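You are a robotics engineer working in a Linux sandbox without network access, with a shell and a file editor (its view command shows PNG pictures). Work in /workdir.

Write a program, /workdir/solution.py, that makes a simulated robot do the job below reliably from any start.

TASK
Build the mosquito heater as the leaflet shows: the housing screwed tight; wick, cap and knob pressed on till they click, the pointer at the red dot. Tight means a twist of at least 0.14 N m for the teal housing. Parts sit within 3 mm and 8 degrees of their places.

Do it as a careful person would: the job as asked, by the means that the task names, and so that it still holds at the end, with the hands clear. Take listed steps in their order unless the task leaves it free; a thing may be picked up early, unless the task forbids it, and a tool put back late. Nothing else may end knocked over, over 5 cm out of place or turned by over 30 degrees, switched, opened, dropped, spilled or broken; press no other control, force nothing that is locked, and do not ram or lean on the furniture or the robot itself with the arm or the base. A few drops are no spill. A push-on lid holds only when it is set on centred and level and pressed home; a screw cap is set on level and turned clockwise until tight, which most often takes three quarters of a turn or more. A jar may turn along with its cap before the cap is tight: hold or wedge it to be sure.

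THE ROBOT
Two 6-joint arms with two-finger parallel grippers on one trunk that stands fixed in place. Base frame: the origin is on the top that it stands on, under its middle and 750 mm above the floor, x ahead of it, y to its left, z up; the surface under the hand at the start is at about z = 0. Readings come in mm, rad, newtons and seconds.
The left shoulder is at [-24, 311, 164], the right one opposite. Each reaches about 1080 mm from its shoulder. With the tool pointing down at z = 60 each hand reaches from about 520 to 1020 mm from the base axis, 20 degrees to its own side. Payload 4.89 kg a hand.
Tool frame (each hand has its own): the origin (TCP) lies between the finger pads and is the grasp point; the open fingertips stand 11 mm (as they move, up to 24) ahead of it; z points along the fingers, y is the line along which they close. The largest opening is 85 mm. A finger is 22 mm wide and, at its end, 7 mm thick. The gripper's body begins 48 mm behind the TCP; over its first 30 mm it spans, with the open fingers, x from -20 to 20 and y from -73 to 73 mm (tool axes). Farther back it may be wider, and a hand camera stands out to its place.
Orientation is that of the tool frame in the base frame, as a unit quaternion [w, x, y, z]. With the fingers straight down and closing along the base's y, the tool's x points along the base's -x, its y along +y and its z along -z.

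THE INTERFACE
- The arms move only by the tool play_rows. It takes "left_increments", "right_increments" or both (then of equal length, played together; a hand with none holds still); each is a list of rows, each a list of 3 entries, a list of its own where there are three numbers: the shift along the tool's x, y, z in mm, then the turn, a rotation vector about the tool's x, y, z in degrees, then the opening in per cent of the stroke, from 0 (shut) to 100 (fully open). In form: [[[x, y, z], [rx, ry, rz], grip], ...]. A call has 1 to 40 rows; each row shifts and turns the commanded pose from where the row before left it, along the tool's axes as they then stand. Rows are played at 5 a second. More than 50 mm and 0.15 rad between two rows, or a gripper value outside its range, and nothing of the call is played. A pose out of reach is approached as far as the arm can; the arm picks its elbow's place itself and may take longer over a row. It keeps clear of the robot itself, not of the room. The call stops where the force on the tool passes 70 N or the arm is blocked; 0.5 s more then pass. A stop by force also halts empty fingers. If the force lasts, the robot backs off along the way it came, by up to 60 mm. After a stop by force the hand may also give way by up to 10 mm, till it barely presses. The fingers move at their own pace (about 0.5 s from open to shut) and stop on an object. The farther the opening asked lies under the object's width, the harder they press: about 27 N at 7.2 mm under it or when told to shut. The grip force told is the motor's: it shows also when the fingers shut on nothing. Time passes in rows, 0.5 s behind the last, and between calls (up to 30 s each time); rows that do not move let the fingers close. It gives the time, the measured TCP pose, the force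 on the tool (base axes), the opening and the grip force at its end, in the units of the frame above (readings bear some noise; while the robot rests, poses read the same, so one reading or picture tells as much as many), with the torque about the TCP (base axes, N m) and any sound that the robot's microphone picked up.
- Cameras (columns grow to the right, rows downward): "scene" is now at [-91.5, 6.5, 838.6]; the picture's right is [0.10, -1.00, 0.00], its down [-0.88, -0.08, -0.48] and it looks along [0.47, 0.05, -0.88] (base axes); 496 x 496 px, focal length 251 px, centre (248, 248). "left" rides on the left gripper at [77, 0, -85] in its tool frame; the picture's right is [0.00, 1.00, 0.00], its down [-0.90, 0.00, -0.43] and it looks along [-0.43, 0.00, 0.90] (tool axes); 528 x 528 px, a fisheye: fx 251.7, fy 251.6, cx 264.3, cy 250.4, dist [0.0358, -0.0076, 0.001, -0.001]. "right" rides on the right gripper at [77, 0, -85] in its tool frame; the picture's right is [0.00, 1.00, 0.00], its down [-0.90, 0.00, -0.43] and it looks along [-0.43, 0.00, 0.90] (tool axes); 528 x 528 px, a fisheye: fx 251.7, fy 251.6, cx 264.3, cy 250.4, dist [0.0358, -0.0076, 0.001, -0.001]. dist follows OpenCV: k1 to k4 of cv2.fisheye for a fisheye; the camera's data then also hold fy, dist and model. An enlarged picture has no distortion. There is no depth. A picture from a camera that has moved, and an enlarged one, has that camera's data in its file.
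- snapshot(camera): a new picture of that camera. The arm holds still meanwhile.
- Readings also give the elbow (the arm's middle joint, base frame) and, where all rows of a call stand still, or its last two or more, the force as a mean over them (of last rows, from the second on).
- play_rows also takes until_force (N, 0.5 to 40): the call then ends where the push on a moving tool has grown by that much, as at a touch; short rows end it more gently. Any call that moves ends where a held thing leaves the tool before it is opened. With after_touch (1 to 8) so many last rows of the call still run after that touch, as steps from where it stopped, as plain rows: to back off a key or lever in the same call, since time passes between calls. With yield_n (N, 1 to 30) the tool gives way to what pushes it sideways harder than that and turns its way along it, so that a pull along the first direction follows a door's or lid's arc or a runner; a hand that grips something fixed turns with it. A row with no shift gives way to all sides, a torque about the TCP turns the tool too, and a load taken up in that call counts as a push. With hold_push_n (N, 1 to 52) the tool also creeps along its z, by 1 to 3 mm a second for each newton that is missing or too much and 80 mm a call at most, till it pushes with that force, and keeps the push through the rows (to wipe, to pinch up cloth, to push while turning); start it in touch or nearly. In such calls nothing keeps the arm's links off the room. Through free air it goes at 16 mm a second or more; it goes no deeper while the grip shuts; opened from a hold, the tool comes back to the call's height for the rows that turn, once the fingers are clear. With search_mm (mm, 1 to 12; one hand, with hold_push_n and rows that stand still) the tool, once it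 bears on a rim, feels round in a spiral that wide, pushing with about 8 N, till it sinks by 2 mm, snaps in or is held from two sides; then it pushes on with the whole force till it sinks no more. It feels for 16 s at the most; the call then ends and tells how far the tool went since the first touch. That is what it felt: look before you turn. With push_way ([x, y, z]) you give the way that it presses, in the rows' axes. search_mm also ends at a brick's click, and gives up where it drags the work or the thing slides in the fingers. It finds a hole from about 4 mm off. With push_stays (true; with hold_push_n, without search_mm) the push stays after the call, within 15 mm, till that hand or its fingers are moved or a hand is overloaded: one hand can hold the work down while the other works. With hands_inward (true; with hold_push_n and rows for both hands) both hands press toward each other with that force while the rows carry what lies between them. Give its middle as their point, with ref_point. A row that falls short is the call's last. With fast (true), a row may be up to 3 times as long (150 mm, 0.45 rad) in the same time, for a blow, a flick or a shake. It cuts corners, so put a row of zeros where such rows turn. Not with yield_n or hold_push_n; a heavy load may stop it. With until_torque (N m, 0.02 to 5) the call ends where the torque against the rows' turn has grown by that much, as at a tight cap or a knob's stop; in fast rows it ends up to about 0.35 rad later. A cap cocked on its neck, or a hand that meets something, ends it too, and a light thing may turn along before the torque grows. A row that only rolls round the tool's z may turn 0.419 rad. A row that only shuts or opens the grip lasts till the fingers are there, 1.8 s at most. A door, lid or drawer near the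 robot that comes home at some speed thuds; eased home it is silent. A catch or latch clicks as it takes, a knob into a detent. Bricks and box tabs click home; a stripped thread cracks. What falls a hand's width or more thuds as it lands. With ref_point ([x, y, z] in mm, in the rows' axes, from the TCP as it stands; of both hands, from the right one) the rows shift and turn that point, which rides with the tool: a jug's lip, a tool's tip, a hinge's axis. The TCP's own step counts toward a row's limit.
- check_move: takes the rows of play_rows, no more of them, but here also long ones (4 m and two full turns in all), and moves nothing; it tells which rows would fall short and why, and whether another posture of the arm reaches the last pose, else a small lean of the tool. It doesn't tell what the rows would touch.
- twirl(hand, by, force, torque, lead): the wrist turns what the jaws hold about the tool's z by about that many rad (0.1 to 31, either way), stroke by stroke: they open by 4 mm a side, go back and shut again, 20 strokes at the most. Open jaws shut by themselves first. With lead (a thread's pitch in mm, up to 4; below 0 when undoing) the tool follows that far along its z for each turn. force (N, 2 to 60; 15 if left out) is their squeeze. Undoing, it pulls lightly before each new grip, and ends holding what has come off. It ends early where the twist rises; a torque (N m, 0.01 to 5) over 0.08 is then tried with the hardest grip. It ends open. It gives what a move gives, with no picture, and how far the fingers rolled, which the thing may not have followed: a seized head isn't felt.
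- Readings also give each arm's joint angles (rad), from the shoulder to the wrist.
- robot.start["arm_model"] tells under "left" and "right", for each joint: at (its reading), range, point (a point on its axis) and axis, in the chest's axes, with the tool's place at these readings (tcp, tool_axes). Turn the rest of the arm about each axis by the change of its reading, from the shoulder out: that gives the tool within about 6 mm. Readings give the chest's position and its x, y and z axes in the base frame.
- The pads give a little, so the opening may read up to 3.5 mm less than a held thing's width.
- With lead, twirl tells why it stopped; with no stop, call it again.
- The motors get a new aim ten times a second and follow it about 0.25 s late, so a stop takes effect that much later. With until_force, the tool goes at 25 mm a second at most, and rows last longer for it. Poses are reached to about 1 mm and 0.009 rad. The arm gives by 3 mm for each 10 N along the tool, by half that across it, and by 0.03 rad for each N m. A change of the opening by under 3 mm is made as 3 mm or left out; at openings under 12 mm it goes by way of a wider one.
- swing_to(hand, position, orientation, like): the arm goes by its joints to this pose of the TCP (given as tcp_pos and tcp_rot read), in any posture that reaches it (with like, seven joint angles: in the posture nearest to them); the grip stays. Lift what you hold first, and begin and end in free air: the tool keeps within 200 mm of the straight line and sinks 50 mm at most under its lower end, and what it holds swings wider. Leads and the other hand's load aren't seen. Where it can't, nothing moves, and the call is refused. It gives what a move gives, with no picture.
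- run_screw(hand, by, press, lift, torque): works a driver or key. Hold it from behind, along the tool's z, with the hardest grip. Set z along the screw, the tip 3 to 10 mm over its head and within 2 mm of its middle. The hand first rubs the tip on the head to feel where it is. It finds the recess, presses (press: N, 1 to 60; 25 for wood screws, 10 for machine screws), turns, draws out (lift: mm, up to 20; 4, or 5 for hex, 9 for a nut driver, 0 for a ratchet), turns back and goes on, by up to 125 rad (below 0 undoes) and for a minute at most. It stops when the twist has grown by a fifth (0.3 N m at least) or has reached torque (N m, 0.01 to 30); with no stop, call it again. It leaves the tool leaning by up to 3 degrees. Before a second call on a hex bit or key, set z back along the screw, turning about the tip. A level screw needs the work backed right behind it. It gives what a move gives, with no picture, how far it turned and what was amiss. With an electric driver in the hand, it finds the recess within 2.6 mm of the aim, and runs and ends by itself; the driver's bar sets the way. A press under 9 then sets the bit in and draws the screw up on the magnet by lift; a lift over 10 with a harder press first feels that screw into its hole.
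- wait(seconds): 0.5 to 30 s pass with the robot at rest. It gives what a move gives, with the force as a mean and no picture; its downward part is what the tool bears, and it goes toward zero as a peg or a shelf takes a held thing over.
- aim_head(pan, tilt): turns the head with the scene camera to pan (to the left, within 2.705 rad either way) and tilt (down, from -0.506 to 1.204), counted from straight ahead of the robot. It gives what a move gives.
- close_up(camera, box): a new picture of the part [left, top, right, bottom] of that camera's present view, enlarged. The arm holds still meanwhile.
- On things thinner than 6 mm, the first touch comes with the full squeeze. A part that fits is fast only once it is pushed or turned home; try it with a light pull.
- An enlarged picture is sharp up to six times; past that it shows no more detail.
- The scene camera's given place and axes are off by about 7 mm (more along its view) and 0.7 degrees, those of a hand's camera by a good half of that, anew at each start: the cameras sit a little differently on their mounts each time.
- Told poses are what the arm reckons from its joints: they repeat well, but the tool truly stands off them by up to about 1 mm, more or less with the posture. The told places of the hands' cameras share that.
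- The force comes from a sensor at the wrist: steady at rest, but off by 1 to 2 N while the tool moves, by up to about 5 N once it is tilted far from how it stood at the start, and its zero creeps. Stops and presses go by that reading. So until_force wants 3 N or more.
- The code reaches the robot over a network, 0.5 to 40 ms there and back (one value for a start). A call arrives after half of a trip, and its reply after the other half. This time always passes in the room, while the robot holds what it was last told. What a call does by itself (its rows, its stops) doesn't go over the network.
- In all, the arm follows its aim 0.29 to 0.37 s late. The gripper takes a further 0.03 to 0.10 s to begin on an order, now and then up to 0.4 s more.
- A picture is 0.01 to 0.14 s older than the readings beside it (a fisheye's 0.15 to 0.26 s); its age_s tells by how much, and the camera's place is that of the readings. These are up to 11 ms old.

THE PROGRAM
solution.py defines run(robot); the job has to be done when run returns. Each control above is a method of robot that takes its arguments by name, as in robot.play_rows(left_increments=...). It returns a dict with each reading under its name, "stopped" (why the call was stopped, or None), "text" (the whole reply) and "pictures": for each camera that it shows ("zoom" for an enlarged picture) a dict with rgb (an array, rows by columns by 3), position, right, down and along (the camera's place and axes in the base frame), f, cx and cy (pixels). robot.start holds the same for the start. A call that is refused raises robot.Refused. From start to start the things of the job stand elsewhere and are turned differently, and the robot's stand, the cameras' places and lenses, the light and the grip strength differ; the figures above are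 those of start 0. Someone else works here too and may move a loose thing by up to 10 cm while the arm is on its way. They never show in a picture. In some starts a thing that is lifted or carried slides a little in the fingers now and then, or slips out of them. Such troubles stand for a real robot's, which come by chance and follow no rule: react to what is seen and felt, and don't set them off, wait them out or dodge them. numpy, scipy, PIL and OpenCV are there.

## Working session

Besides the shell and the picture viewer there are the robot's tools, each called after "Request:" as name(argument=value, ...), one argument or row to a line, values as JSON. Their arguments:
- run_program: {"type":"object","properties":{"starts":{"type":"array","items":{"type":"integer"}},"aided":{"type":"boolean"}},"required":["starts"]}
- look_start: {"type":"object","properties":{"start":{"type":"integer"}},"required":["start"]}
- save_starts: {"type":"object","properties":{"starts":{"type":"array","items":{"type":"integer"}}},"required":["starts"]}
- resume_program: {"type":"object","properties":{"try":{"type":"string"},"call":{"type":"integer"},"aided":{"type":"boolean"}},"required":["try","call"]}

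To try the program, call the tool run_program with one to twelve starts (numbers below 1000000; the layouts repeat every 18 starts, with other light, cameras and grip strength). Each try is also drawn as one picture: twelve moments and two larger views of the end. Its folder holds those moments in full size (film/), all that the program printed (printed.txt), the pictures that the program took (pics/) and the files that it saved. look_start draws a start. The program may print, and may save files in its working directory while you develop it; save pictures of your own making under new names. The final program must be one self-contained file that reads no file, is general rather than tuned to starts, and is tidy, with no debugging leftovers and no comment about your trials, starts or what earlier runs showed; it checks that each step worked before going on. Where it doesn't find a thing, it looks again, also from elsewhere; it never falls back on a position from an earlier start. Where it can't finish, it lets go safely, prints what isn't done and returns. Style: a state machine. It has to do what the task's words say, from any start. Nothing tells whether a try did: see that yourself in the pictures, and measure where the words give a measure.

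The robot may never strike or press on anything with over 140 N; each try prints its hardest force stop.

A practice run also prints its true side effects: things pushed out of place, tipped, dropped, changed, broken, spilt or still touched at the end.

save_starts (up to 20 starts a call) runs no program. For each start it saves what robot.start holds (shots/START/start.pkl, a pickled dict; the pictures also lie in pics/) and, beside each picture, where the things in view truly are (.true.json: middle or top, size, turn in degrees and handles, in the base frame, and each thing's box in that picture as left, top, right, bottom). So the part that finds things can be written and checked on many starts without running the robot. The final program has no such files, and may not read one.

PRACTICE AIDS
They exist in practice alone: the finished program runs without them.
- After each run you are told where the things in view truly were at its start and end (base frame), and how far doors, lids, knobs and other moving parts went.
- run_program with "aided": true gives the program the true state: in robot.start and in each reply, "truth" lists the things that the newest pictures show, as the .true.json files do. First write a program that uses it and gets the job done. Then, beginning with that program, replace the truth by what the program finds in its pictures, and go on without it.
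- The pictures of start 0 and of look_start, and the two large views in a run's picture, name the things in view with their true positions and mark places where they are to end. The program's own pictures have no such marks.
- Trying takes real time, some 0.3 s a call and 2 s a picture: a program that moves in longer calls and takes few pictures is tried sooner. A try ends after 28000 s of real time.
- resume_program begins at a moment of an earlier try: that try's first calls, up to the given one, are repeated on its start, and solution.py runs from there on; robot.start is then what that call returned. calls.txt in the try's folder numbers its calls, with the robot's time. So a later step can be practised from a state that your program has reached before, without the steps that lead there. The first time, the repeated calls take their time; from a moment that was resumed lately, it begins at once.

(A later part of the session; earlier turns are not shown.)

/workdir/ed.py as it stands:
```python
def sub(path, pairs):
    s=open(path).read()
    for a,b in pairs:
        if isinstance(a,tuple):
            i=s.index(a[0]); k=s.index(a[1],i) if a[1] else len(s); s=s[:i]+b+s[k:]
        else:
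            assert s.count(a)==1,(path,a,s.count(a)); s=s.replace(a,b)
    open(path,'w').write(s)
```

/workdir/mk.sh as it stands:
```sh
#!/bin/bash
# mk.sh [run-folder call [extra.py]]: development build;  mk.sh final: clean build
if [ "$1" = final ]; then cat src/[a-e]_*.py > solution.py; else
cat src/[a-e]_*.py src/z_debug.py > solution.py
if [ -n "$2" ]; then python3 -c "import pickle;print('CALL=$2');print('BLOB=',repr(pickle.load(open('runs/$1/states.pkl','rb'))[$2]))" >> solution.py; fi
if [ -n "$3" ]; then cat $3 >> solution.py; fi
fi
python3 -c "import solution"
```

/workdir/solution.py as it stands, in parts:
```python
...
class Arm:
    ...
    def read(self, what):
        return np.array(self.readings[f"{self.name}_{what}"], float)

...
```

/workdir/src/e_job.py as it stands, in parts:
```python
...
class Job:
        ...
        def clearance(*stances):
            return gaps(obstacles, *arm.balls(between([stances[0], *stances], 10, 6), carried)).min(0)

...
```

```bash
cd /workdir && cat src/d_scene.py
```

```text
# ------------------------------------------------- what stands on the table

@dataclass
class Block:
    frame: np.ndarray
    half: tuple

    def distance(self, points):
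        over = np.abs(to_local(self.frame, points)) - self.half
        return np.linalg.norm(np.maximum(over, 0), axis=-1) + np.minimum(over.max(-1), 0)


@dataclass
class Post:
    frame: np.ndarray
    radius: float
    low: float
    high: float

    def distance(self, points):
        local = to_local(self.frame, points)
        out = np.hypot(local[..., 0], local[..., 1]) - self.radius
        up = np.maximum(self.low - local[..., 2], local[..., 2] - self.high)
        return np.hypot(np.maximum(out, 0), np.maximum(up, 0)) + np.minimum(np.maximum(out, up), 0)


def posts(shape, frame):
    return [Post(frame, outer + 1, low, high) for _, outer, low, high in shape.tubes]


def gaps(obstacles, centres, radii=0):
    """The least gap between sets of balls and each obstacle, which is a list of solids."""
    return np.stack([np.min([(solid.distance(centres) - radii).min(-1) for solid in obstacle], 0)
                     for obstacle in obstacles], -1)


def crowding(gap):
    """A cost that grows as the gaps to the obstacles narrow."""
    return np.where(gap.min(-1) < 0.5, np.inf, (np.maximum(15 - gap, 0) ** 2).sum(-1))


ELBOW_ROOM = 64.0   # wanted around the heater's axis
MAX_SHIFT = 36.0    # of the foot, to get that room


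class Scene:
    """Where things were last seen."""

    def __init__(self, arms):
        mast = [Post(pose(), 58, 0, 46), Post(pose(), 50, 0, 88), Block(pose((-30, 0, 97.5)), (102, 27, 10)),
                Block(pose((-11, 0, 100), about(Y, -13)), (26, 19, 800))]
        self.robot_body = [mast] + [[Post(pose((*arm.base, 0)), 80, 0, 235)] for arm in arms]
        self.leaflet = self.foot = None
        self.trays = {}         # by side
        self.holders = {}       # the wick's holder, in the frame of the tray on that side
        self.loose = {}         # by part
        self.built = []
        self.mishaps = []       # stances in which the work on the present part went wrong

    def heater(self):
        """The foot's shape with the parts that are built on its collar."""
        shape = FOOT
        for part in self.built:
            if part is not KNOB:
                shape = shape.stacked(part.shape, part.seat)
        return shape

    def seat(self, part, height):
        """A part's pose over its place on the heater; for the knob, x points at the red dot."""
        return self.foot @ pose((SHAFT[0] if part is KNOB else 0, 0, height), about(Z, heading(RED_DOT - SHAFT)))

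    def sits(self, part, frame, height):
        """Whether a part is upright on its place, no higher than so, and turned as it should be."""
        local = np.linalg.inv(self.seat(part, 0)) @ frame
        return (apart(local[:3, 3], 0 * X) < 4 and lean(local) < 6 and part.seat - 3 < local[2, 3] < height
                and (part is not KNOB or abs(heading(local[:3, 0])) < 7))

    def obstacles(self, without=None):
        """Lists of solids; the first is the ground that the parts rest on."""
        found = [[Block(pose((0, 0, -50)), (2000, 2000, 50))], *self.robot_body]
        if self.leaflet is not None:
            found.append([Block(self.leaflet @ pose(turn=LEAFLET_LEAN) @ pose(100 * X),
                                (103, LEAFLET_HALF + 15, LEAFLET_LENGTH + 3))])
        for side, tray in self.trays.items():
            found[0].append(Block(tray, (TRAY_HALF, TRAY_HALF, TRAY_FLOOR)))
            found.append([Block(tray @ pose(t @ (TRAY_HALF - 2, 0, 0), t), (3, TRAY_HALF, TRAY_RIM))
                          for t in about(Z, [0, 90, 180, 270])])
            if side in self.holders:
                found.append([Post(tray @ self.holders[side], HOLDER_RADIUS, 0, HOLDER_TOP)])
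        if self.foot is not None and without is not COLLAR:
            found.append([Block(self.foot @ pose(FOOT_MIDDLE), FOOT_HALF + (1, 1, 0)),
                          *posts(self.heater(), self.foot)])
        return found + [posts(part.shape, frame) for part, frame in self.loose.items() if part is not without]

    def way_to_room(self):
        """The short shift of the foot that best lets the fingers circle the housing."""
        shifts, obstacles = places_near(0 * X, MAX_SHIFT, 4), self.obstacles(without=COLLAR)[1:]
        axis = to_world(self.foot, grid([0], [0], HOUSING.seat + HOUSING.tips + np.array([0, 30])))
        sole = to_world(self.foot, FOOT_MIDDLE + FOOT_HALF * grid(*[np.linspace(-1, 1, 9)] * 2, [-0.5]))
        room, clearance = (gaps(obstacles, points + shifts[:, None]).min(1) for points in (axis, sole))
        costs = apart(shifts, 0 * X) + 3 * np.maximum(ELBOW_ROOM - room, 0) + 50 * np.maximum(5 - clearance, 0)
        return shifts[costs.argmin()]

    def surface(self, places):
        """The places raised onto the tray or the heater where one stands there."""
        places = places * (1, 1, 0)
        for tray in self.trays.values():
            places[np.abs(to_local(tray, places)[:, :2]).max(1) < TRAY_HALF, 2] = TRAY_FLOOR
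        on_foot = to_local(self.foot, places)
        places[(np.abs(on_foot - FOOT_MIDDLE) < FOOT_HALF)[:, :2].all(1), 2] = DECK
        if HOUSING in self.built:
            places[apart(on_foot, 0 * X) < HOUSING.shape.radius, 2] = RING.seat
        return places

    def open_places(self, middle, radius, step):
        """Places around a middle where a loose part can lie."""
        places = self.surface(places_near(middle, radius, step))
        free = gaps(self.robot_body, places[:, None] + Z).min(1) > 3
        if self.leaflet is not None:
            x, y, _ = to_local(self.leaflet, places).T
            free &= (x < -3) | (np.abs(y) > LEAFLET_HALF + x)
        return places[free]

    def note(self, part, frame):
        """Remember a loose part; an upright wick tells where its holder is."""
        self.loose[part] = frame
        for side, tray in self.trays.items():
            place = to_local(tray, frame[:3, 3])
            if part is WICK and lean(frame) < 10 and np.abs(place[:2]).max() < TRAY_HALF:
                self.holders[side] = pose(place * (1, 1, 0))


# ------------------------------------------------------ choosing stances

MAX_PITCH = 62.0
SEEING_PITCH = (-35.0, 46.0)    # beyond these the hand hides the heater from its camera
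REGRASP_COST = 1500.0


class Planner:
    """Stances, with their costs, in which one arm can take or leave one part."""

    def __init__(self, scene, arm, part):
        self.scene, self.arm, self.part = scene, arm, part
        self.obstacles = scene.obstacles(without=part)
        self.hand = np.unique(np.vstack([hand_balls(part.width + SPARE), hand_balls(part.width)]), axis=0)

    def costs(self, stances):
        """For coming down into each stance and working the fingers there."""
        gap = np.min([gaps(self.obstacles, *self.arm.balls(stances + z * UP, self.hand))
                      for z in (0, 12, 28, 50)], 0)
        yaw, pitch = np.abs(stances[:, 3:].T)
        repeats = sum(alike(stances, mishap, 20) for mishap in self.scene.mishaps)
        return np.where(self.arm.might_reach(stances),
                        crowding(gap) + 0.1 * yaw + 3 * pitch + 0.05 * pitch ** 2 + 80 * repeats, np.inf)

    def over_seat(self, held, yaws, height):
        """Stances that hold the part upright over its place. The knob's pointer sets the yaw itself."""
        seat, pitch = self.scene.seat(self.part, height), righting_pitch(held)
        if self.part is KNOB:
            pointer = (tool_pose((0, 0, 0, 0, pitch)) @ held)[:3, 0]
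            yaws = np.full(np.shape(yaws), heading(seat[:3, 0]) - heading(pointer))
        return self.arm.unwound(stances_for(held[:3, 3], seat[:3, 3], yaws, pitch))

    def blinded(self, stances, held):
        """Whether the heater stands between the camera and the held knob."""
        tools = np.linalg.inv(self.scene.foot) @ tool_pose(stances)
        eyes = (tools @ self.arm.camera @ self.arm.mount)[..., None, :3, 3]
        skin = to_world(tools @ held, 1.2 * KNOB.shape.skin())
        return (self.part is KNOB) & hidden_by(self.scene.heater().tubes, skin, eyes).any(-1)

    def placings(self, held):
        stances = self.over_seat(held, np.arange(0, 360, 360 if self.part is KNOB else 15), self.part.rest + 2)
        pitch = righting_pitch(held)
        least, most = (-25, 25) if self.part is KNOB else SEEING_PITCH
        steepness = 5 * max(pitch - 20, 0) if least < pitch < most else np.inf
        return stances, self.costs(stances) + steepness + 200 * self.blinded(stances, held)

    def grasp_stances(self, frame):
        """With the pads as far down the part as its place and the ground allow."""
        part, shape = self.part, self.part.shape
        if lean(frame) < 20:
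            angles = grid(np.arange(0, 360, 15), [0, -8, 8, -16, 16])
        elif lean(frame) < 160:
            angles = grid(heading(frame[:3, 2]) + np.array([0, 180]), np.arange(-60, 61, 7.5))
        else:
            angles = grid(np.arange(0, 360, 15), [0, -32, 32, -45, 45])
        ground = to_world(frame, shape.skin())[:, 2].min()
        stances = []
        for yaw, pitch in angles:
            slant = righting_pitch(np.linalg.inv(tool_pose((0, 0, 0, yaw, pitch))) @ frame)
            depth = part.tips + pad_reach(slant)
            if abs(slant) > 110:
                depth = shape.height - depth
            pad = point_of(frame, depth * Z)
            pad[2] = max(pad[2], ground + 2 + pad_reach(pitch))
            stances.append(stances_for(pad_middle(part.width), pad, yaw, pitch))
        return self.arm.unwound(np.array(stances))

    def grasps(self, frame):
        """The costs include what is needed after the grasp: a placing, or setting down and turning over."""
        stances = self.grasp_stances(frame)
        costs, placings, set_downs = self.costs(stances), {}, {}
        for i in np.flatnonzero(np.isfinite(costs)):
            held = np.linalg.inv(tool_pose(stances[i])) @ frame
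            slant = round(righting_pitch(held) / 4)
            if slant not in placings or self.part is KNOB:
                placings[slant] = self.placings(held)[1].min()
            if np.isinf(placings[slant]) and slant not in set_downs:
                set_downs[slant] = REGRASP_COST + self.set_downs(held)[1].min(initial=3 * REGRASP_COST)
            costs[i] += min(placings[slant], set_downs.get(slant, np.inf))
        return stances, costs

    def set_downs(self, held):
        """Stances that leave the part just over a free spot of a tray, as near upright as can be."""
        shape, slant = self.part.shape, righting_pitch(held)
        span = np.linspace(-1, 1, 5) * (TRAY_HALF - shape.reach - 20)
        spots = np.concatenate([to_world(tray, grid(span, span, [0])) for tray in self.scene.trays.values()])
        spots = spots[apart(spots, self.arm.base) > 300]
        load = part_balls(self.part, held)
        options = [(np.zeros((0, 5)), [])]
        for way in shape.ways if self.part is not WICK else (LYING,):
            pitch = slant - np.copysign(way, slant)
            if abs(pitch) > MAX_PITCH:
                continue
            yaws = np.arange(0, 360, 30)
            stances = self.arm.unwound(stances_for(point_of(held, shape.middle), np.repeat(spots, len(yaws), 0),
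                                                   np.tile(yaws, len(spots)), pitch))
            centres, radii = self.arm.balls(stances[:1], np.vstack([load, self.hand]))
            stances += (TRAY_FLOOR + 3 - (centres[..., 2] - radii).min()) * UP
            costs = (self.costs(stances) + REGRASP_COST * way / 90
                     + crowding(gaps(self.obstacles[1:], to_world(tool_pose(stances), load[:, :3])) / 2))
            if way == LYING:
                next_grasps = self.arm.unwound(stances + (0, 0, 5, 180 * (slant < 0), -48 - pitch))
                costs += np.minimum(self.costs(next_grasps), REGRASP_COST)
            options.append((stances, costs))
        return tuple(np.concatenate(column) for column in zip(*options))

    def lift(self, frame):
        """How far the part must rise to be clear of what it stands in."""
        skin = to_world(frame, self.part.shape.skin())
        return next((z for z in range(20, 120, 10) if gaps(self.obstacles, skin + z * Z).min() > 6), 20)
```

```bash
cd /workdir && sed -n 1,330p src/e_job.py
```

```text
# ------------------------------------------------------- the state machine

class State(Enum):
    CHANGE_ARM = auto()
    CALIBRATE = auto()
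    SURVEY = auto()
    MAKE_ROOM = auto()
    FIND = auto()
    APPROACH = auto()
    GRASP = auto()
    CARRY = auto()
    SET_DOWN = auto()
    INSERT = auto()
    PRESS = auto()
    PUSH = auto()
    SCREW = auto()
    INSPECT = auto()
    RECOVER = auto()
    GIVE_UP = auto()
    WITHDRAW = auto()
    END = auto()


# Stances from which the hand camera overlooks the table before the robot, and how far it sees there.
HIGH_LOOKOUT = np.array([150.0, 0, 330, 0, 0])
LOOKOUTS = np.array([(110.0, 0, 190, 0, 0), (85, 190, 190, 0, 0), (85, -190, 190, 0, 0)])
FAR_LOOKOUTS = np.array([(220.0, 290, 330, 0, 0), (220, -290, 330, 0, 0)])
SIGHT = 170.0

MAX_SETBACKS = 12           # for one part
TOUCH = 4.0                 # N
BUMP = 7.0                  # N
NUDGE = 8.0                 # N; enough to slide down a chamfer
PRESS_FORCES = (12, 18)     # N, by the pads
PUSH_FORCES = (18, 26, 36)  # N, by the fingertips
TAPS = [0 * X, 0 * X, *(size * way for size, way in itertools.product((1.2, 2.4), (X, -X, Y, -Y)))]
SCREW_PUSH, TIGHTEN_PUSH = 12, 16       # N; the push also keeps the foot from turning along
SNUG, TIGHT, END_STOP = 0.1, 0.19, 0.32     # N m


class Job:
    def __init__(self, robot):
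        self.robot = robot
        readings = dict(robot.start)
        self.arm, self.idle_arm = Arm(robot, "left", readings), Arm(robot, "right", readings)
        self.scene = Scene((self.arm, self.idle_arm))
        self.held = None        # the carried part's pose in the tool frame
        self.target = None      # the stance that the hand is about to go down into
        self.setbacks = 0
        self.room_made = False
        self.flaws = []

    def run(self):
        state = State.CHANGE_ARM
        while state is not State.END:
            try:
                state = getattr(self, state.name.lower())()
            except (Setback, self.robot.Refused) as trouble:
                print(f"{self.part.name}, {state.name.lower()}: {trouble}")
                self.setbacks += 1
                state = {State.GIVE_UP: State.WITHDRAW, State.WITHDRAW: State.END}.get(state, State.RECOVER)
        undone = [part.name for part in PARTS if part not in self.scene.built] + self.flaws
        print(f"Not done: {', '.join(undone)}." if undone else "The heater is built.")

    @property
    def part(self):
        """The part whose turn it is."""
        return PARTS[min(len(self.scene.built), len(PARTS) - 1)]

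    @property
    def planner(self):
        return Planner(self.scene, self.arm, self.part)

    # ---- moving

    def route_to(self, goal, then=()):
        """The lowest clear route up, across and down to a stance, or None. A detour keeps the hand upright."""
        arm, start, obstacles = self.arm, self.arm.stance, self.scene.obstacles()
        carried = hand_balls(arm.width)
        if self.held is not None:
            carried = np.vstack([carried, part_balls(self.part, self.held)])

        def clearance(*stances):
            return gaps(obstacles, *arm.balls(between([stances[0], *stances], 10, 6), carried)).min(0)

        at_ends = np.minimum(np.minimum(clearance(start), clearance(goal)) - 1, 2)
        refusals = 0
        for margin, lift, detour in itertools.product((12, 2), range(0, 240, 20), (None, 130, 180)):
            top = max(start[2], goal[2]) + lift
            across = [start + (top - start[2]) * UP, goal + (top - goal[2]) * UP]
            if detour:
                across[0][4] = across[1][4] = 0
                across.insert(1, np.r_[detour, (across[0][1:] + across[1][1:]) / 2])
            if clearance(*across).min() >= margin and (clearance(start, *across, goal) >= at_ends)[at_ends > 0].all():
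                if arm.reaches([*across, goal, *then]):
                    return [*across, goal]
                refusals += 1
                if refusals == 3:
                    break
        return None

    def travel(self, *route):
        stopped = self.arm.move(*route, step=35 if self.held is None else 20)
        if stopped:
            self.check_grip()
            raise Setback(f"stopped on the way ({stopped})")

    def go(self, goal):
        """Travel to a stance if there is a route."""
        route = self.route_to(goal) if self.arm.might_reach(goal) else None
        if route:
            self.travel(*route)
        return route is not None

    def hover(self, stances, costs, height):
        """Make the cheapest stance in reach the target, and travel to a height over it."""
        for _ in range(14):
            if np.isinf(costs).all():
                break
            best = costs.argmin()
            route = self.route_to(stances[best] + height * UP, then=[stances[best]])
            if route:
                self.travel(*route)
                self.target = stances[best]
                return True
            costs[alike(stances, stances[best], 5)] += 100
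            costs[best] = np.inf
        return False

    def creep(self, goal):
        """Move slowly, and stop at anything that is in the way."""
        for _ in range(2):
            if not self.arm.move(goal, step=5, until_force=BUMP):
                return
            self.check_grip()
        raise Setback("something is in the hand's way")

    def check_grip(self):
        if self.held is not None and abs(self.arm.width - self.part.width) > 4:
            self.scene.loose[self.part], self.held = self.arm.frame @ self.held, None
            self.scene.loose[self.part][2, 3] = 0
            raise Setback("it is no longer between the fingers")

    def reach_in(self):
        """Go down into the target and shut the fingers."""
        self.creep(self.target + (self.arm.stance - self.target)[2] * UP)
        self.creep(self.target)
        self.arm.grip(0)

    def let_go(self):
        """Open the fingers and lift them clear of the part."""
        arm, part = self.arm, self.part
        arm.ease()
        arm.grip(arm.opening or arm.width + SPARE)
        self.held = None
        arm.move(arm.stance + (part.shape.height - part.tips + 15) * UP, step=8)

    # ---- looking

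    def view(self, point, radius):
        """A picture of the table, without the fingers and what they hold."""
        view = self.arm.look(point, radius)
        self.arm.block_fingers(view)
        if self.held is not None:
            view.block(to_world(self.arm.tool_in(view) @ self.held, self.part.shape.skin()))
        return view

    def close_view(self, frame, margin=10):
        return self.view(point_of(frame, self.part.shape.middle), self.part.shape.reach + margin)

    def lookouts(self, near):
        """Visit the lookouts, nearest first, then again with the camera on other sides."""
        for yaw, stances in ((0, LOOKOUTS), (110, LOOKOUTS), (0, FAR_LOOKOUTS), (220, LOOKOUTS)):
            for stance in sorted(stances, key=lambda s: apart(s, near)):
                if self.go(stance + yaw * self.arm.side * YAW):
                    yield stance[:3] * (1, 1, 0)
                elif not yaw and self.go(HIGH_LOOKOUT):
                    yield stance[:3] * (1, 1, 0)

    def spot_foot(self, point, radius):
        view = self.view(point, min(radius, SIGHT))
        return view, find_foot(view, self.scene.heater(), point, radius, self.arm.calibrated)

    def locate_foot(self):
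        for point in self.lookouts(LOOKOUTS[0]):
            fit = self.spot_foot(point, 1.3 * SIGHT)[1]
            if fit.convinces():
                self.scene.foot = shifted(fit.frame, -fit.frame[2, 3] * Z)
                return
        raise Setback("the heater's foot is not to be seen")

    def measure_foot(self):
        """Bring the foot's pose up to date. Returns whether it is still about where it was."""
        scene, shape = self.scene, self.scene.heater()
        view = self.view(point_of(scene.foot, FOOT_MIDDLE + shape.height / 3 * Z), 75)
        fit = best_fit(view, shape, FOOT_FREEDOM.around(scene.foot, (6, 6, 6), 1.5), FOOT_FREEDOM, 1.5)
        if not fit.convinces(0.33, 0.7):
            self.locate_foot()
            return False
        scene.foot = fit.frame
        return True

    def measure_dial(self):
        """Sharpen the foot's place by the dial alone, unless the heater hides it."""
        view = self.view(point_of(self.scene.foot, SHAFT), 35)
        fit = best_fit(view, DIAL, FLAT.around(self.scene.foot, (2, 2), 1), FLAT, 1)
        if fit.convinces(0.4, 0.8):
            self.scene.foot = fit.frame

    def sees_held(self):
        """Find how the part lies between the pads, where it may slide and swivel."""
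        self.check_grip()
        if self.planner.blinded(self.arm.stance, self.held):
            return True
        part, shape = self.part, self.part.shape
        view = self.arm.look(point_of(self.arm.frame @ self.held, shape.middle), shape.reach + 12)
        self.arm.block_fingers(view, front_only=True)
        tool = self.arm.tool_in(view)
        fit = fit_gripped(view, part, tool @ self.held, tool @ pose(pad_middle(part.width)))
        if is_part(part, fit):
            self.held = np.linalg.inv(tool) @ fit.frame
        return is_part(part, fit)

    def measure_held(self):
        if not self.sees_held():
            raise Setback("it can't be made out between the fingers")

    def seen_seated(self, height):
        """Whether the part is to be seen on its place, at about this height."""
        seat = self.scene.seat(self.part, height)
        fit = fit_loose(self.close_view(seat), self.part, seat, (4.5, 4.5, 3))
        return is_part(self.part, fit) and self.scene.sits(self.part, fit.frame, height + 2.2)

    def candidates(self, view, point, part, way):
        """Poses around a point in which a part could rest and the picture shows its colour."""
        scene, step = self.scene, 3.5 if way == LYING else 2
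        places = scene.open_places(point, SIGHT, step)
        if part is WICK and way == STANDING:
            places = places + (HOLDER_FLOOR - TRAY_FLOOR) * Z
        if way == LYING:
            places = places[view.shows(part.shape.colour, places + part.shape.radius * Z) > 0.5]
        poses = resting(part.shape, places, way)
        if way == STANDING and part is self.part:
            poses = np.concatenate([poses, [scene.seat(part, z) for z in np.arange(part.seat, part.entry + 2, 2)]])
        return poses[colour_share(view, part.shape, poses) > 0.5] if len(poses) else poses

    def take_stock(self, view, point):
        """Note the tray that a wide picture shows. Returns the parts seen upright, off the heater."""
        scene, side = self.scene, np.sign(point[1])
        if side:
            tray = find_tray(view, point)
            if tray.convinces(0.25, 0.6):
                scene.trays[side] = tray.frame
        fits = {part: best_fit(view, part.shape, self.candidates(view, point, part, STANDING), FLAT, 2)
                for part in PARTS if part not in scene.built
                and (part not in scene.loose or apart(scene.loose[part][:3, 3], point) < SIGHT)}
        return [(part, fit) for part, fit in fits.items() if is_part(part, fit) and fit.frame[2, 3] < DECK - 1]

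    def note_parts(self, sightings):
        """Take over the best sightings; no part is in two places, and no two are in one."""
        taken = {}
        for part, fit in sorted(sightings, key=lambda sighting: -sighting[1].score):
            if part not in taken and all(apart(fit.frame[:3, 3], place) > part.shape.radius + other.shape.radius - 3
                                         for other, place in taken.items()):
                taken[part] = fit.frame[:3, 3]
                self.scene.note(part, fit.frame)

    def identify(self, guess):
        """Look closely at what may be the part, either way round."""
        part, view = self.part, self.close_view(guess)
        flipped = guess @ pose(2 * part.shape.middle, about(Y, 180))
        return best_of([fit_loose(view, part, frame, (3, 3, 0)) for frame in (guess, flipped)
                        if lean(frame) < max(part.shape.ways) + 1])

    def search(self, point):
        """The part's pose if it is to be seen around a point."""
        part, view = self.part, self.view(point, SIGHT)
        self.note_parts(self.take_stock(view, point))
        fits = [Fit(pose())]
        for way in part.shape.ways:
            poses = self.candidates(view, point, part, way)
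            freedom = Freedom((X, Y), (Z,) if way == LYING else (), part.shape.middle, part.shape.reach)
            rough = best_fit(view, part.shape, poses, freedom, 3.5 if way == LYING else 2)
            if rough.score > 0.15:
                fits.append(self.identify(rough.frame))
            if is_part(part, fits[-1], surely=True):
                break
        return best_of(fits).frame if is_part(part, best_of(fits)) else None

    # ---- the states

    def change_arm(self):
        """Park the working arm behind its shoulder and bring the other over the work."""
        old, new = self.arm, self.idle_arm
        way_out = np.array([(110, 170, 480, 30, 0), (-40, 260, 600, 30, 0), (-90, 340, 620, 30, 0)])
        rise = [arm.stance + max(340 - arm.stance[2], 0) * UP for arm in (old, new)]
        self.travel(rise[0], *way_out * (1, old.side, 1, old.side, 1))
        self.arm, self.idle_arm = new, old
        way_in = way_out[1::-1] if new.stance[2] > 550 else np.array([(380, 250, 360, 110, 0)])
        self.travel(rise[1], *way_in * (1, new.side, 1, new.side, 1), HIGH_LOOKOUT)
        return State.FIND if new.calibrated else State.CALIBRATE

    def calibrate(self):
        """Look at the foot from four sides."""
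        arm, scene = self.arm, self.scene
        self.locate_foot()
        middle = point_of(scene.foot, FOOT_MIDDLE + scene.heater().height / 3 * Z)
        sights = []
        for aside, yaw in ((-55, 0), (55, 0), (0, 90), (0, 180), (30, 135), (-30, 45)):
            stance = np.array([np.clip(middle[0], 115, 160), middle[1] + aside, 165, yaw * arm.side, 0])
            if len(sights) < 4 and self.go(stance):
                view, fit = self.spot_foot(middle, 90)
                if fit.convinces(0.33, 0.7):
                    sights.append((arm.frame, view, fit))
        foot = arm.calibrate(sights) if len(sights) == 4 else None
        if foot is None:
            raise Setback("the views of the foot don't agree")
        scene.foot = foot
        return State.FIND if scene.trays else State.SURVEY

    def survey(self):
        """Get a first idea of the leaflet, the trays and the parts from high up."""
        if not self.go(HIGH_LOOKOUT):
            raise Setback("the lookout is out of reach")
        ahead = HIGH_LOOKOUT[:3] * (1, 1, 0) + 80 * X
        leaflet = find_leaflet(self.view(ahead, 1.6 * SIGHT), ahead)
        if leaflet.convinces():
            self.scene.leaflet = leaflet.frame
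```

```bash
cd /workdir && sed -n 331,640p src/e_job.py
```

```text
        points = LOOKOUTS[1:, :3] * (1, 1, 0)
        self.note_parts([seen for point in points for seen in self.take_stock(self.view(point, SIGHT), point)])
        return State.FIND

    def make_room(self):
        """Move the foot a little, by its collar, away from what would hinder the fingers."""
        arm, scene, seen = self.arm, self.scene, self.scene.foot
        planner = Planner(scene, arm, COLLAR)
        stances = planner.grasp_stances(seen)
        arm.grip(COLLAR.width + SPARE)
        if not self.hover(stances, planner.costs(stances), height=scene.heater().height):
            self.room_made = True
        elif self.measure_foot():
            self.room_made = True
            self.target = self.target + (*(scene.foot - seen)[:3, 3], 0, 0)
            self.reach_in()
            shift = scene.way_to_room()
            arm.move(self.target + 4 * UP, step=2)
            self.creep(self.target + (*shift, 0, 0) + 4 * UP)
            arm.move(self.target + (*shift, 0, 0) - UP, step=1.4, until_force=TOUCH)
            scene.foot = shifted(scene.foot, shift)
            self.let_go()
            self.measure_foot()
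        else:
            raise Setback("the foot is not where it was seen")
        return State.FIND

    def find(self):
        scene, part = self.scene, self.part
        if not self.room_made and WICK not in scene.built and np.linalg.norm(scene.way_to_room()) > 14:
            return State.MAKE_ROOM
        near = scene.loose.pop(part, scene.foot)[:3, 3]
        if near[1] * self.arm.side > 130:
            scene.loose[part] = pose(near)
            return State.CHANGE_ARM
        self.arm.grip(STROKE)
        for point in self.lookouts(near):
            frame = self.search(point)
            if frame is not None:
                middle = point_of(frame, part.shape.middle)
                scene.loose = {other: place for other, place in scene.loose.items()
                               if apart(place[:3, 3], middle) > other.shape.radius}
                scene.note(part, frame)
                home = not part.fastening and scene.sits(part, frame, part.seat + 2.2)
                return self.tick_off() if home else State.APPROACH
        raise Setback("it is not to be seen")

    def approach(self):
        """Hover over the part and measure it from near by."""
        part, frame = self.part, self.scene.loose[self.part]
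        self.arm.grip(part.width + SPARE)
        if not self.hover(*self.planner.grasps(frame), height=part.shape.height - part.tips + 15):
            self.setbacks += 1
            return State.CHANGE_ARM if self.setbacks <= MAX_SETBACKS else State.GIVE_UP
        fit = fit_loose(self.close_view(frame), part, frame, (6, 6, 0))
        turn = Rotation.from_matrix(fit.frame[:3, :3] @ frame[:3, :3].T)
        shift = point_of(fit.frame, part.shape.middle) - point_of(frame, part.shape.middle)
        if not is_part(part, fit) or np.linalg.norm(shift) > 7 or np.degrees(turn.magnitude()) > 12:
            raise Setback("it is not where it was seen")
        self.scene.note(part, fit.frame)
        self.target = self.target + (*shift, 0, 0)
        return State.GRASP

    def grasp(self):
        arm, part, scene = self.arm, self.part, self.scene
        self.reach_in()
        frame = scene.loose.pop(part)
        self.held = np.linalg.inv(arm.frame) @ frame
        self.held[1, 3] = 0
        self.check_grip()
        arm.clicked = False
        if scene.sits(part, frame, part.rest + 1.5):
            return State[part.fastening.upper() or "INSPECT"]
        arm.move(self.target + self.planner.lift(frame) * UP, step=6)
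        return State.CARRY

    def carry(self):
        """Take the part over its place, higher than all of the heater."""
        self.measure_held()
        height = max(self.part.entry, self.scene.heater().height) - self.part.rest + 28
        for _ in range(3):
            if not self.hover(*self.planner.placings(self.held), height=height):
                return State.SET_DOWN
            if self.measure_foot():
                return State.INSERT
        raise Setback("the foot can't be made out from over it")

    def set_down(self):
        """Leave the part on a tray, to take it anew with a better grasp."""
        self.setbacks += 1
        self.put_away()
        return State.RECOVER

    def put_away(self):
        arm = self.arm
        if not self.hover(*self.planner.set_downs(self.held), height=25):
            raise Setback("there is no room to set it down")
        self.check_grip()
        arm.move(self.target - 6 * UP, step=2, until_force=TOUCH)
        self.scene.loose[self.part] = arm.frame @ self.held
        self.let_go()

    def over_seat(self, height):
        return self.planner.over_seat(self.held, self.target[3], height)

    def insert(self):
        """Line the part up and lower it; where it meets a rim, tap for the way in."""
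        arm, part = self.arm, self.part
        self.measure_held()
        if np.isinf(self.planner.costs(self.over_seat(part.rest + 2)[None])[0]):
            raise Setback("there is no room to put it on as it is held")
        if part is KNOB:
            self.measure_dial()
            self.creep(self.over_seat(part.entry + 35))
            self.measure_dial()
        else:
            self.creep(self.over_seat(self.scene.heater().height + 8))
            if not self.measure_foot():
                raise Setback("the foot is not where it was seen")
        self.measure_held()
        self.creep(self.over_seat((arm.frame @ self.held)[2, 3] - 2))
        for tap in TAPS:
            aside = (*about(Z, self.target[3]) @ tap, 0, 0)
            self.creep(self.over_seat(part.entry + 3) + aside)
            if self.lower(self.over_seat(part.seat - 3) + aside):
                return State[part.fastening.upper() or "INSPECT"]
            arm.move(arm.stance + max(part.entry + 3 - (arm.frame @ self.held)[2, 3], 2) * UP, step=3)
            self.measure_held()
        raise Setback("it doesn't go in")

    def lower(self, goal):
        """Lower the part for as long as it sinks. Returns whether it then rests on its place."""
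        arm, part = self.arm, self.part

        def rests():
            self.check_grip()
            height = part.rest + min(3.5 if part is KNOB else 2.5, 0.6 * (part.entry - part.rest))
            return arm.clicked or self.scene.sits(part, arm.frame @ self.held, height)

        sunk = np.inf
        while sunk > 0.7 and not rests():
            before = arm.frame[2, 3]
            arm.move(goal, step=1.4, until_force=TOUCH)
            sunk = before - arm.frame[2, 3]
        if not rests():
            arm.press(NUDGE)
            arm.ease()
        if not rests() or (part is KNOB and not arm.clicked):
            self.sees_held()
        return rests()

    def press_till_click(self, forces):
        for force in forces:
            if not self.arm.clicked:
                self.arm.press(force)

    def press(self):
        """Press the part home as it is held; the knob's pointer is set right first."""
        arm = self.arm
        if self.part is KNOB and not arm.clicked:
            turn = wrapped(self.over_seat(KNOB.rest)[3] - arm.stance[3])
            if abs(turn) > 1.5:
                arm.move(arm.stance + turn * YAW, turn=2)
        self.press_till_click(PRESS_FORCES)
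        return State.INSPECT if arm.clicked else State.PUSH

    def push(self):
        """Where that takes more force than the pads hold, push on the part's top with the fingertips."""
        arm, part, scene = self.arm, self.part, self.scene
        scene.loose[part] = scene.seat(part, part.rest)
        self.let_go()
        if not self.seen_seated(part.rest):
            raise Setback("it doesn't sit on its place")
        opening = 2.5 * part.shape.tubes[-1][0]
        top = point_of(scene.loose[part], part.shape.height * Z)
        stances = arm.unwound(stances_for(tip_reach(opening) * Z, top, *grid(np.arange(0, 360, 15), [0, -8, 8]).T))
        arm.grip(opening)
        if self.hover(stances, self.planner.costs(stances) + 30 * np.abs(stances[:, 4]), height=12):
            arm.move(self.target - 5 * UP, step=1.4, until_force=TOUCH)
            self.press_till_click(PUSH_FORCES)
            arm.move(self.target + 12 * UP, step=5)
        arm.grip(part.width + SPARE)
        if not arm.clicked:
            raise Setback("it doesn't click")
        return State.INSPECT

    def screw(self):
        """Turn the housing clockwise, stroke by stroke, till it is tight."""
        arm = self.arm
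        self.scene.loose[HOUSING], self.held = arm.frame @ self.held, None
        turned, snug = 0, False
        while turned < 4 * 360:
            end = self.regrip_housing()
            turned += arm.stance[3] - end
            idle_twist = arm.twist
            arm.grip(0)
            if not snug:
                arm.press(SCREW_PUSH)
                snug = arm.move(arm.stance + (end - arm.stance[3]) * YAW, turn=6,
                                hold_push_n=SCREW_PUSH, until_torque=SNUG)
            if snug:
                arm.press(TIGHTEN_PUSH)
            firm = 0
            while snug and arm.stance[3] - end > 5:
                arm.move(arm.stance - 5 * YAW, hold_push_n=TIGHTEN_PUSH)
                twist = arm.twist - idle_twist
                snug, firm = twist > SNUG / 2, firm + 1 if twist > TIGHT else 0
                if twist > END_STOP or firm == 4:
                    return State.INSPECT
        raise Setback("it doesn't get tight")

    def regrip_housing(self):
        """Bring the open fingers round the housing to the start of the longest free stroke.

        Returns the yaw at which that stroke ends.
        """
        arm, scene = self.arm, self.scene
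        arm.ease()
        arm.grip(HOUSING.width + SPARE)
        guess = pose(scene.loose[HOUSING][:3, 3])
        fit = fit_loose(self.close_view(guess), HOUSING, guess, (4.5, 4.5, 3))
        if not is_part(HOUSING, fit) or lean(fit.frame) > 4:
            raise Setback("it doesn't sit level on its thread")
        scene.loose[HOUSING] = fit.frame
        scene.foot = shifted(scene.foot, (fit.frame - scene.foot)[:3, 3] * (1, 1, 0))
        pad = fit.frame[:3, 3] + (HOUSING.tips + PAD_HALF) * Z
        stances = stances_for(pad_middle(HOUSING.width), pad, np.arange(360, -360, -10), 0)
        gap = gaps(self.planner.obstacles, *arm.balls(stances, self.planner.hand))
        free = arm.might_reach(stances) & (gap.min(1) > 4)
        strokes = [(first, count) for count in (27, 20, 14, 10, 7, 4) for first in range(len(stances) - count)
                   if free[first:first + count].all()]
        strokes.sort(key=lambda s: (-s[1], crowding(gap[s[0]:s[0] + s[1]]).max() + abs(stances[s[0], 3]) / 10))
        for first, count in strokes[::2][:12]:
            start, end = stances[first], stances[first + count - 1]
            swing = between([arm.stance, start], 10)
            if gaps(self.planner.obstacles, *arm.balls(swing, self.planner.hand)).min() > 2 \
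                    and abs(arm.stance[4]) < 20 and arm.reaches([start, end]):
                self.travel(np.r_[start[:3], arm.stance[3], 0], start)
            elif route := self.route_to(start + 45 * UP, then=[start, end]):
                self.travel(*route)
                self.creep(start)
            else:
                continue
            return end[3]
        raise Setback("there is no room to turn it")

    def inspect(self):
        """Let go, and see that the part is home."""
        part = self.part
        self.let_go()
        if not self.seen_seated(part.seat):
            if not part.fastening:
                raise Setback("it is not home")
            self.flaws.append(f"{part.name} (fast, but not seen to sit right)")
        return self.tick_off()

    def tick_off(self):
        part = self.part
        self.scene.loose.pop(part, None)
        self.scene.built.append(part)
        self.scene.mishaps.clear()
        self.setbacks = 0
        return State.WITHDRAW if part is PARTS[-1] else State.FIND

    def recover(self):
        """Back off, and go on from what the hand holds."""
        if self.setbacks > MAX_SETBACKS:
            return State.GIVE_UP
        self.scene.mishaps.append(self.arm.stance)
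        self.check_grip()
        if self.held is not None and self.arm.clicked:
            return State.INSPECT
        if self.held is not None:
            self.arm.move(self.arm.stance + self.planner.lift(self.arm.frame @ self.held) * UP, step=6)
            return State.SET_DOWN if self.setbacks % 3 == 0 else State.CARRY
        if self.arm.stance[2] < LOOKOUTS[0, 2]:
            self.let_go()
        if not self.arm.calibrated:
            return State.CALIBRATE
        return State.FIND if self.scene.trays else State.SURVEY

    def give_up(self):
        self.check_grip()
        if self.held is not None:
            self.put_away()
        return State.WITHDRAW

    def withdraw(self):
        """Leave the hand empty and clear of everything."""
        arm = self.arm
        if self.held is not None:
            arm.move(arm.stance - arm.stance[2] * UP, step=3, until_force=TOUCH)
        if arm.opening == 0:
            self.let_go()
        self.travel(arm.stance + max(240 - arm.stance[2], 0) * UP)
        return State.END


def run(robot):
    Job(robot).run()
```

```bash
cd /workdir && ./mk.sh final && wc -l solution.py && (python3 -m pyflakes solution.py 2>&1 | head) ; python3 - <<'E'
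import ast,re
src=open('/workdir/solution.py').read()
t=ast.parse(src)
names=set()
for n in ast.walk(t):
    if isinstance(n,(ast.FunctionDef,ast.ClassDef)): names.add(n.name)
for n in t.body:
    if isinstance(n,ast.Assign):
        for x in ast.walk(n):
            if isinstance(x,ast.Name) and isinstance(x.ctx,ast.Store): names.add(x.id)
for n in sorted(names):
    if len(re.findall(r'\b'+n+r'\b',src))<2: print('once:',n)
print([ (i+1,len(l)) for i,l in enumerate(src.splitlines()) if len(l)>116])
print(re.findall(r'.*(?:truth|open\(|pickle|import os|print\().*',src))
E
```

```text
1739 solution.py
python3.13: No module named pyflakes
once: CAP
once: REFILL
once: SHIELD
once: __len__
once: approach
once: change_arm
once: give_up
once: make_room
once: recover
once: set_down
once: survey
once: withdraw
[(1205, 118)]
['                print(f"{self.part.name}, {state.name.lower()}: {trouble}")', '        print(f"Not done: {\', \'.join(undone)}." if undone else "The heater is built.")']
```

```bash
cd /workdir && python3 - <<'E'
from ed import sub
sub('src/e_job.py',[("""            if clearance(*across).min() >= margin and (clearance(start, *across, goal) >= at_ends)[at_ends > 0].all():
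""","""            if clearance(*across).min() >= margin \\
                    and (clearance(start, *across, goal) >= at_ends)[at_ends > 0].all():
""")])
E
./mk.sh final && cp solution.py final_v1.py && tail -5 solution.py
```

```text
        return State.END


def run(robot):
    Job(robot).run()
```

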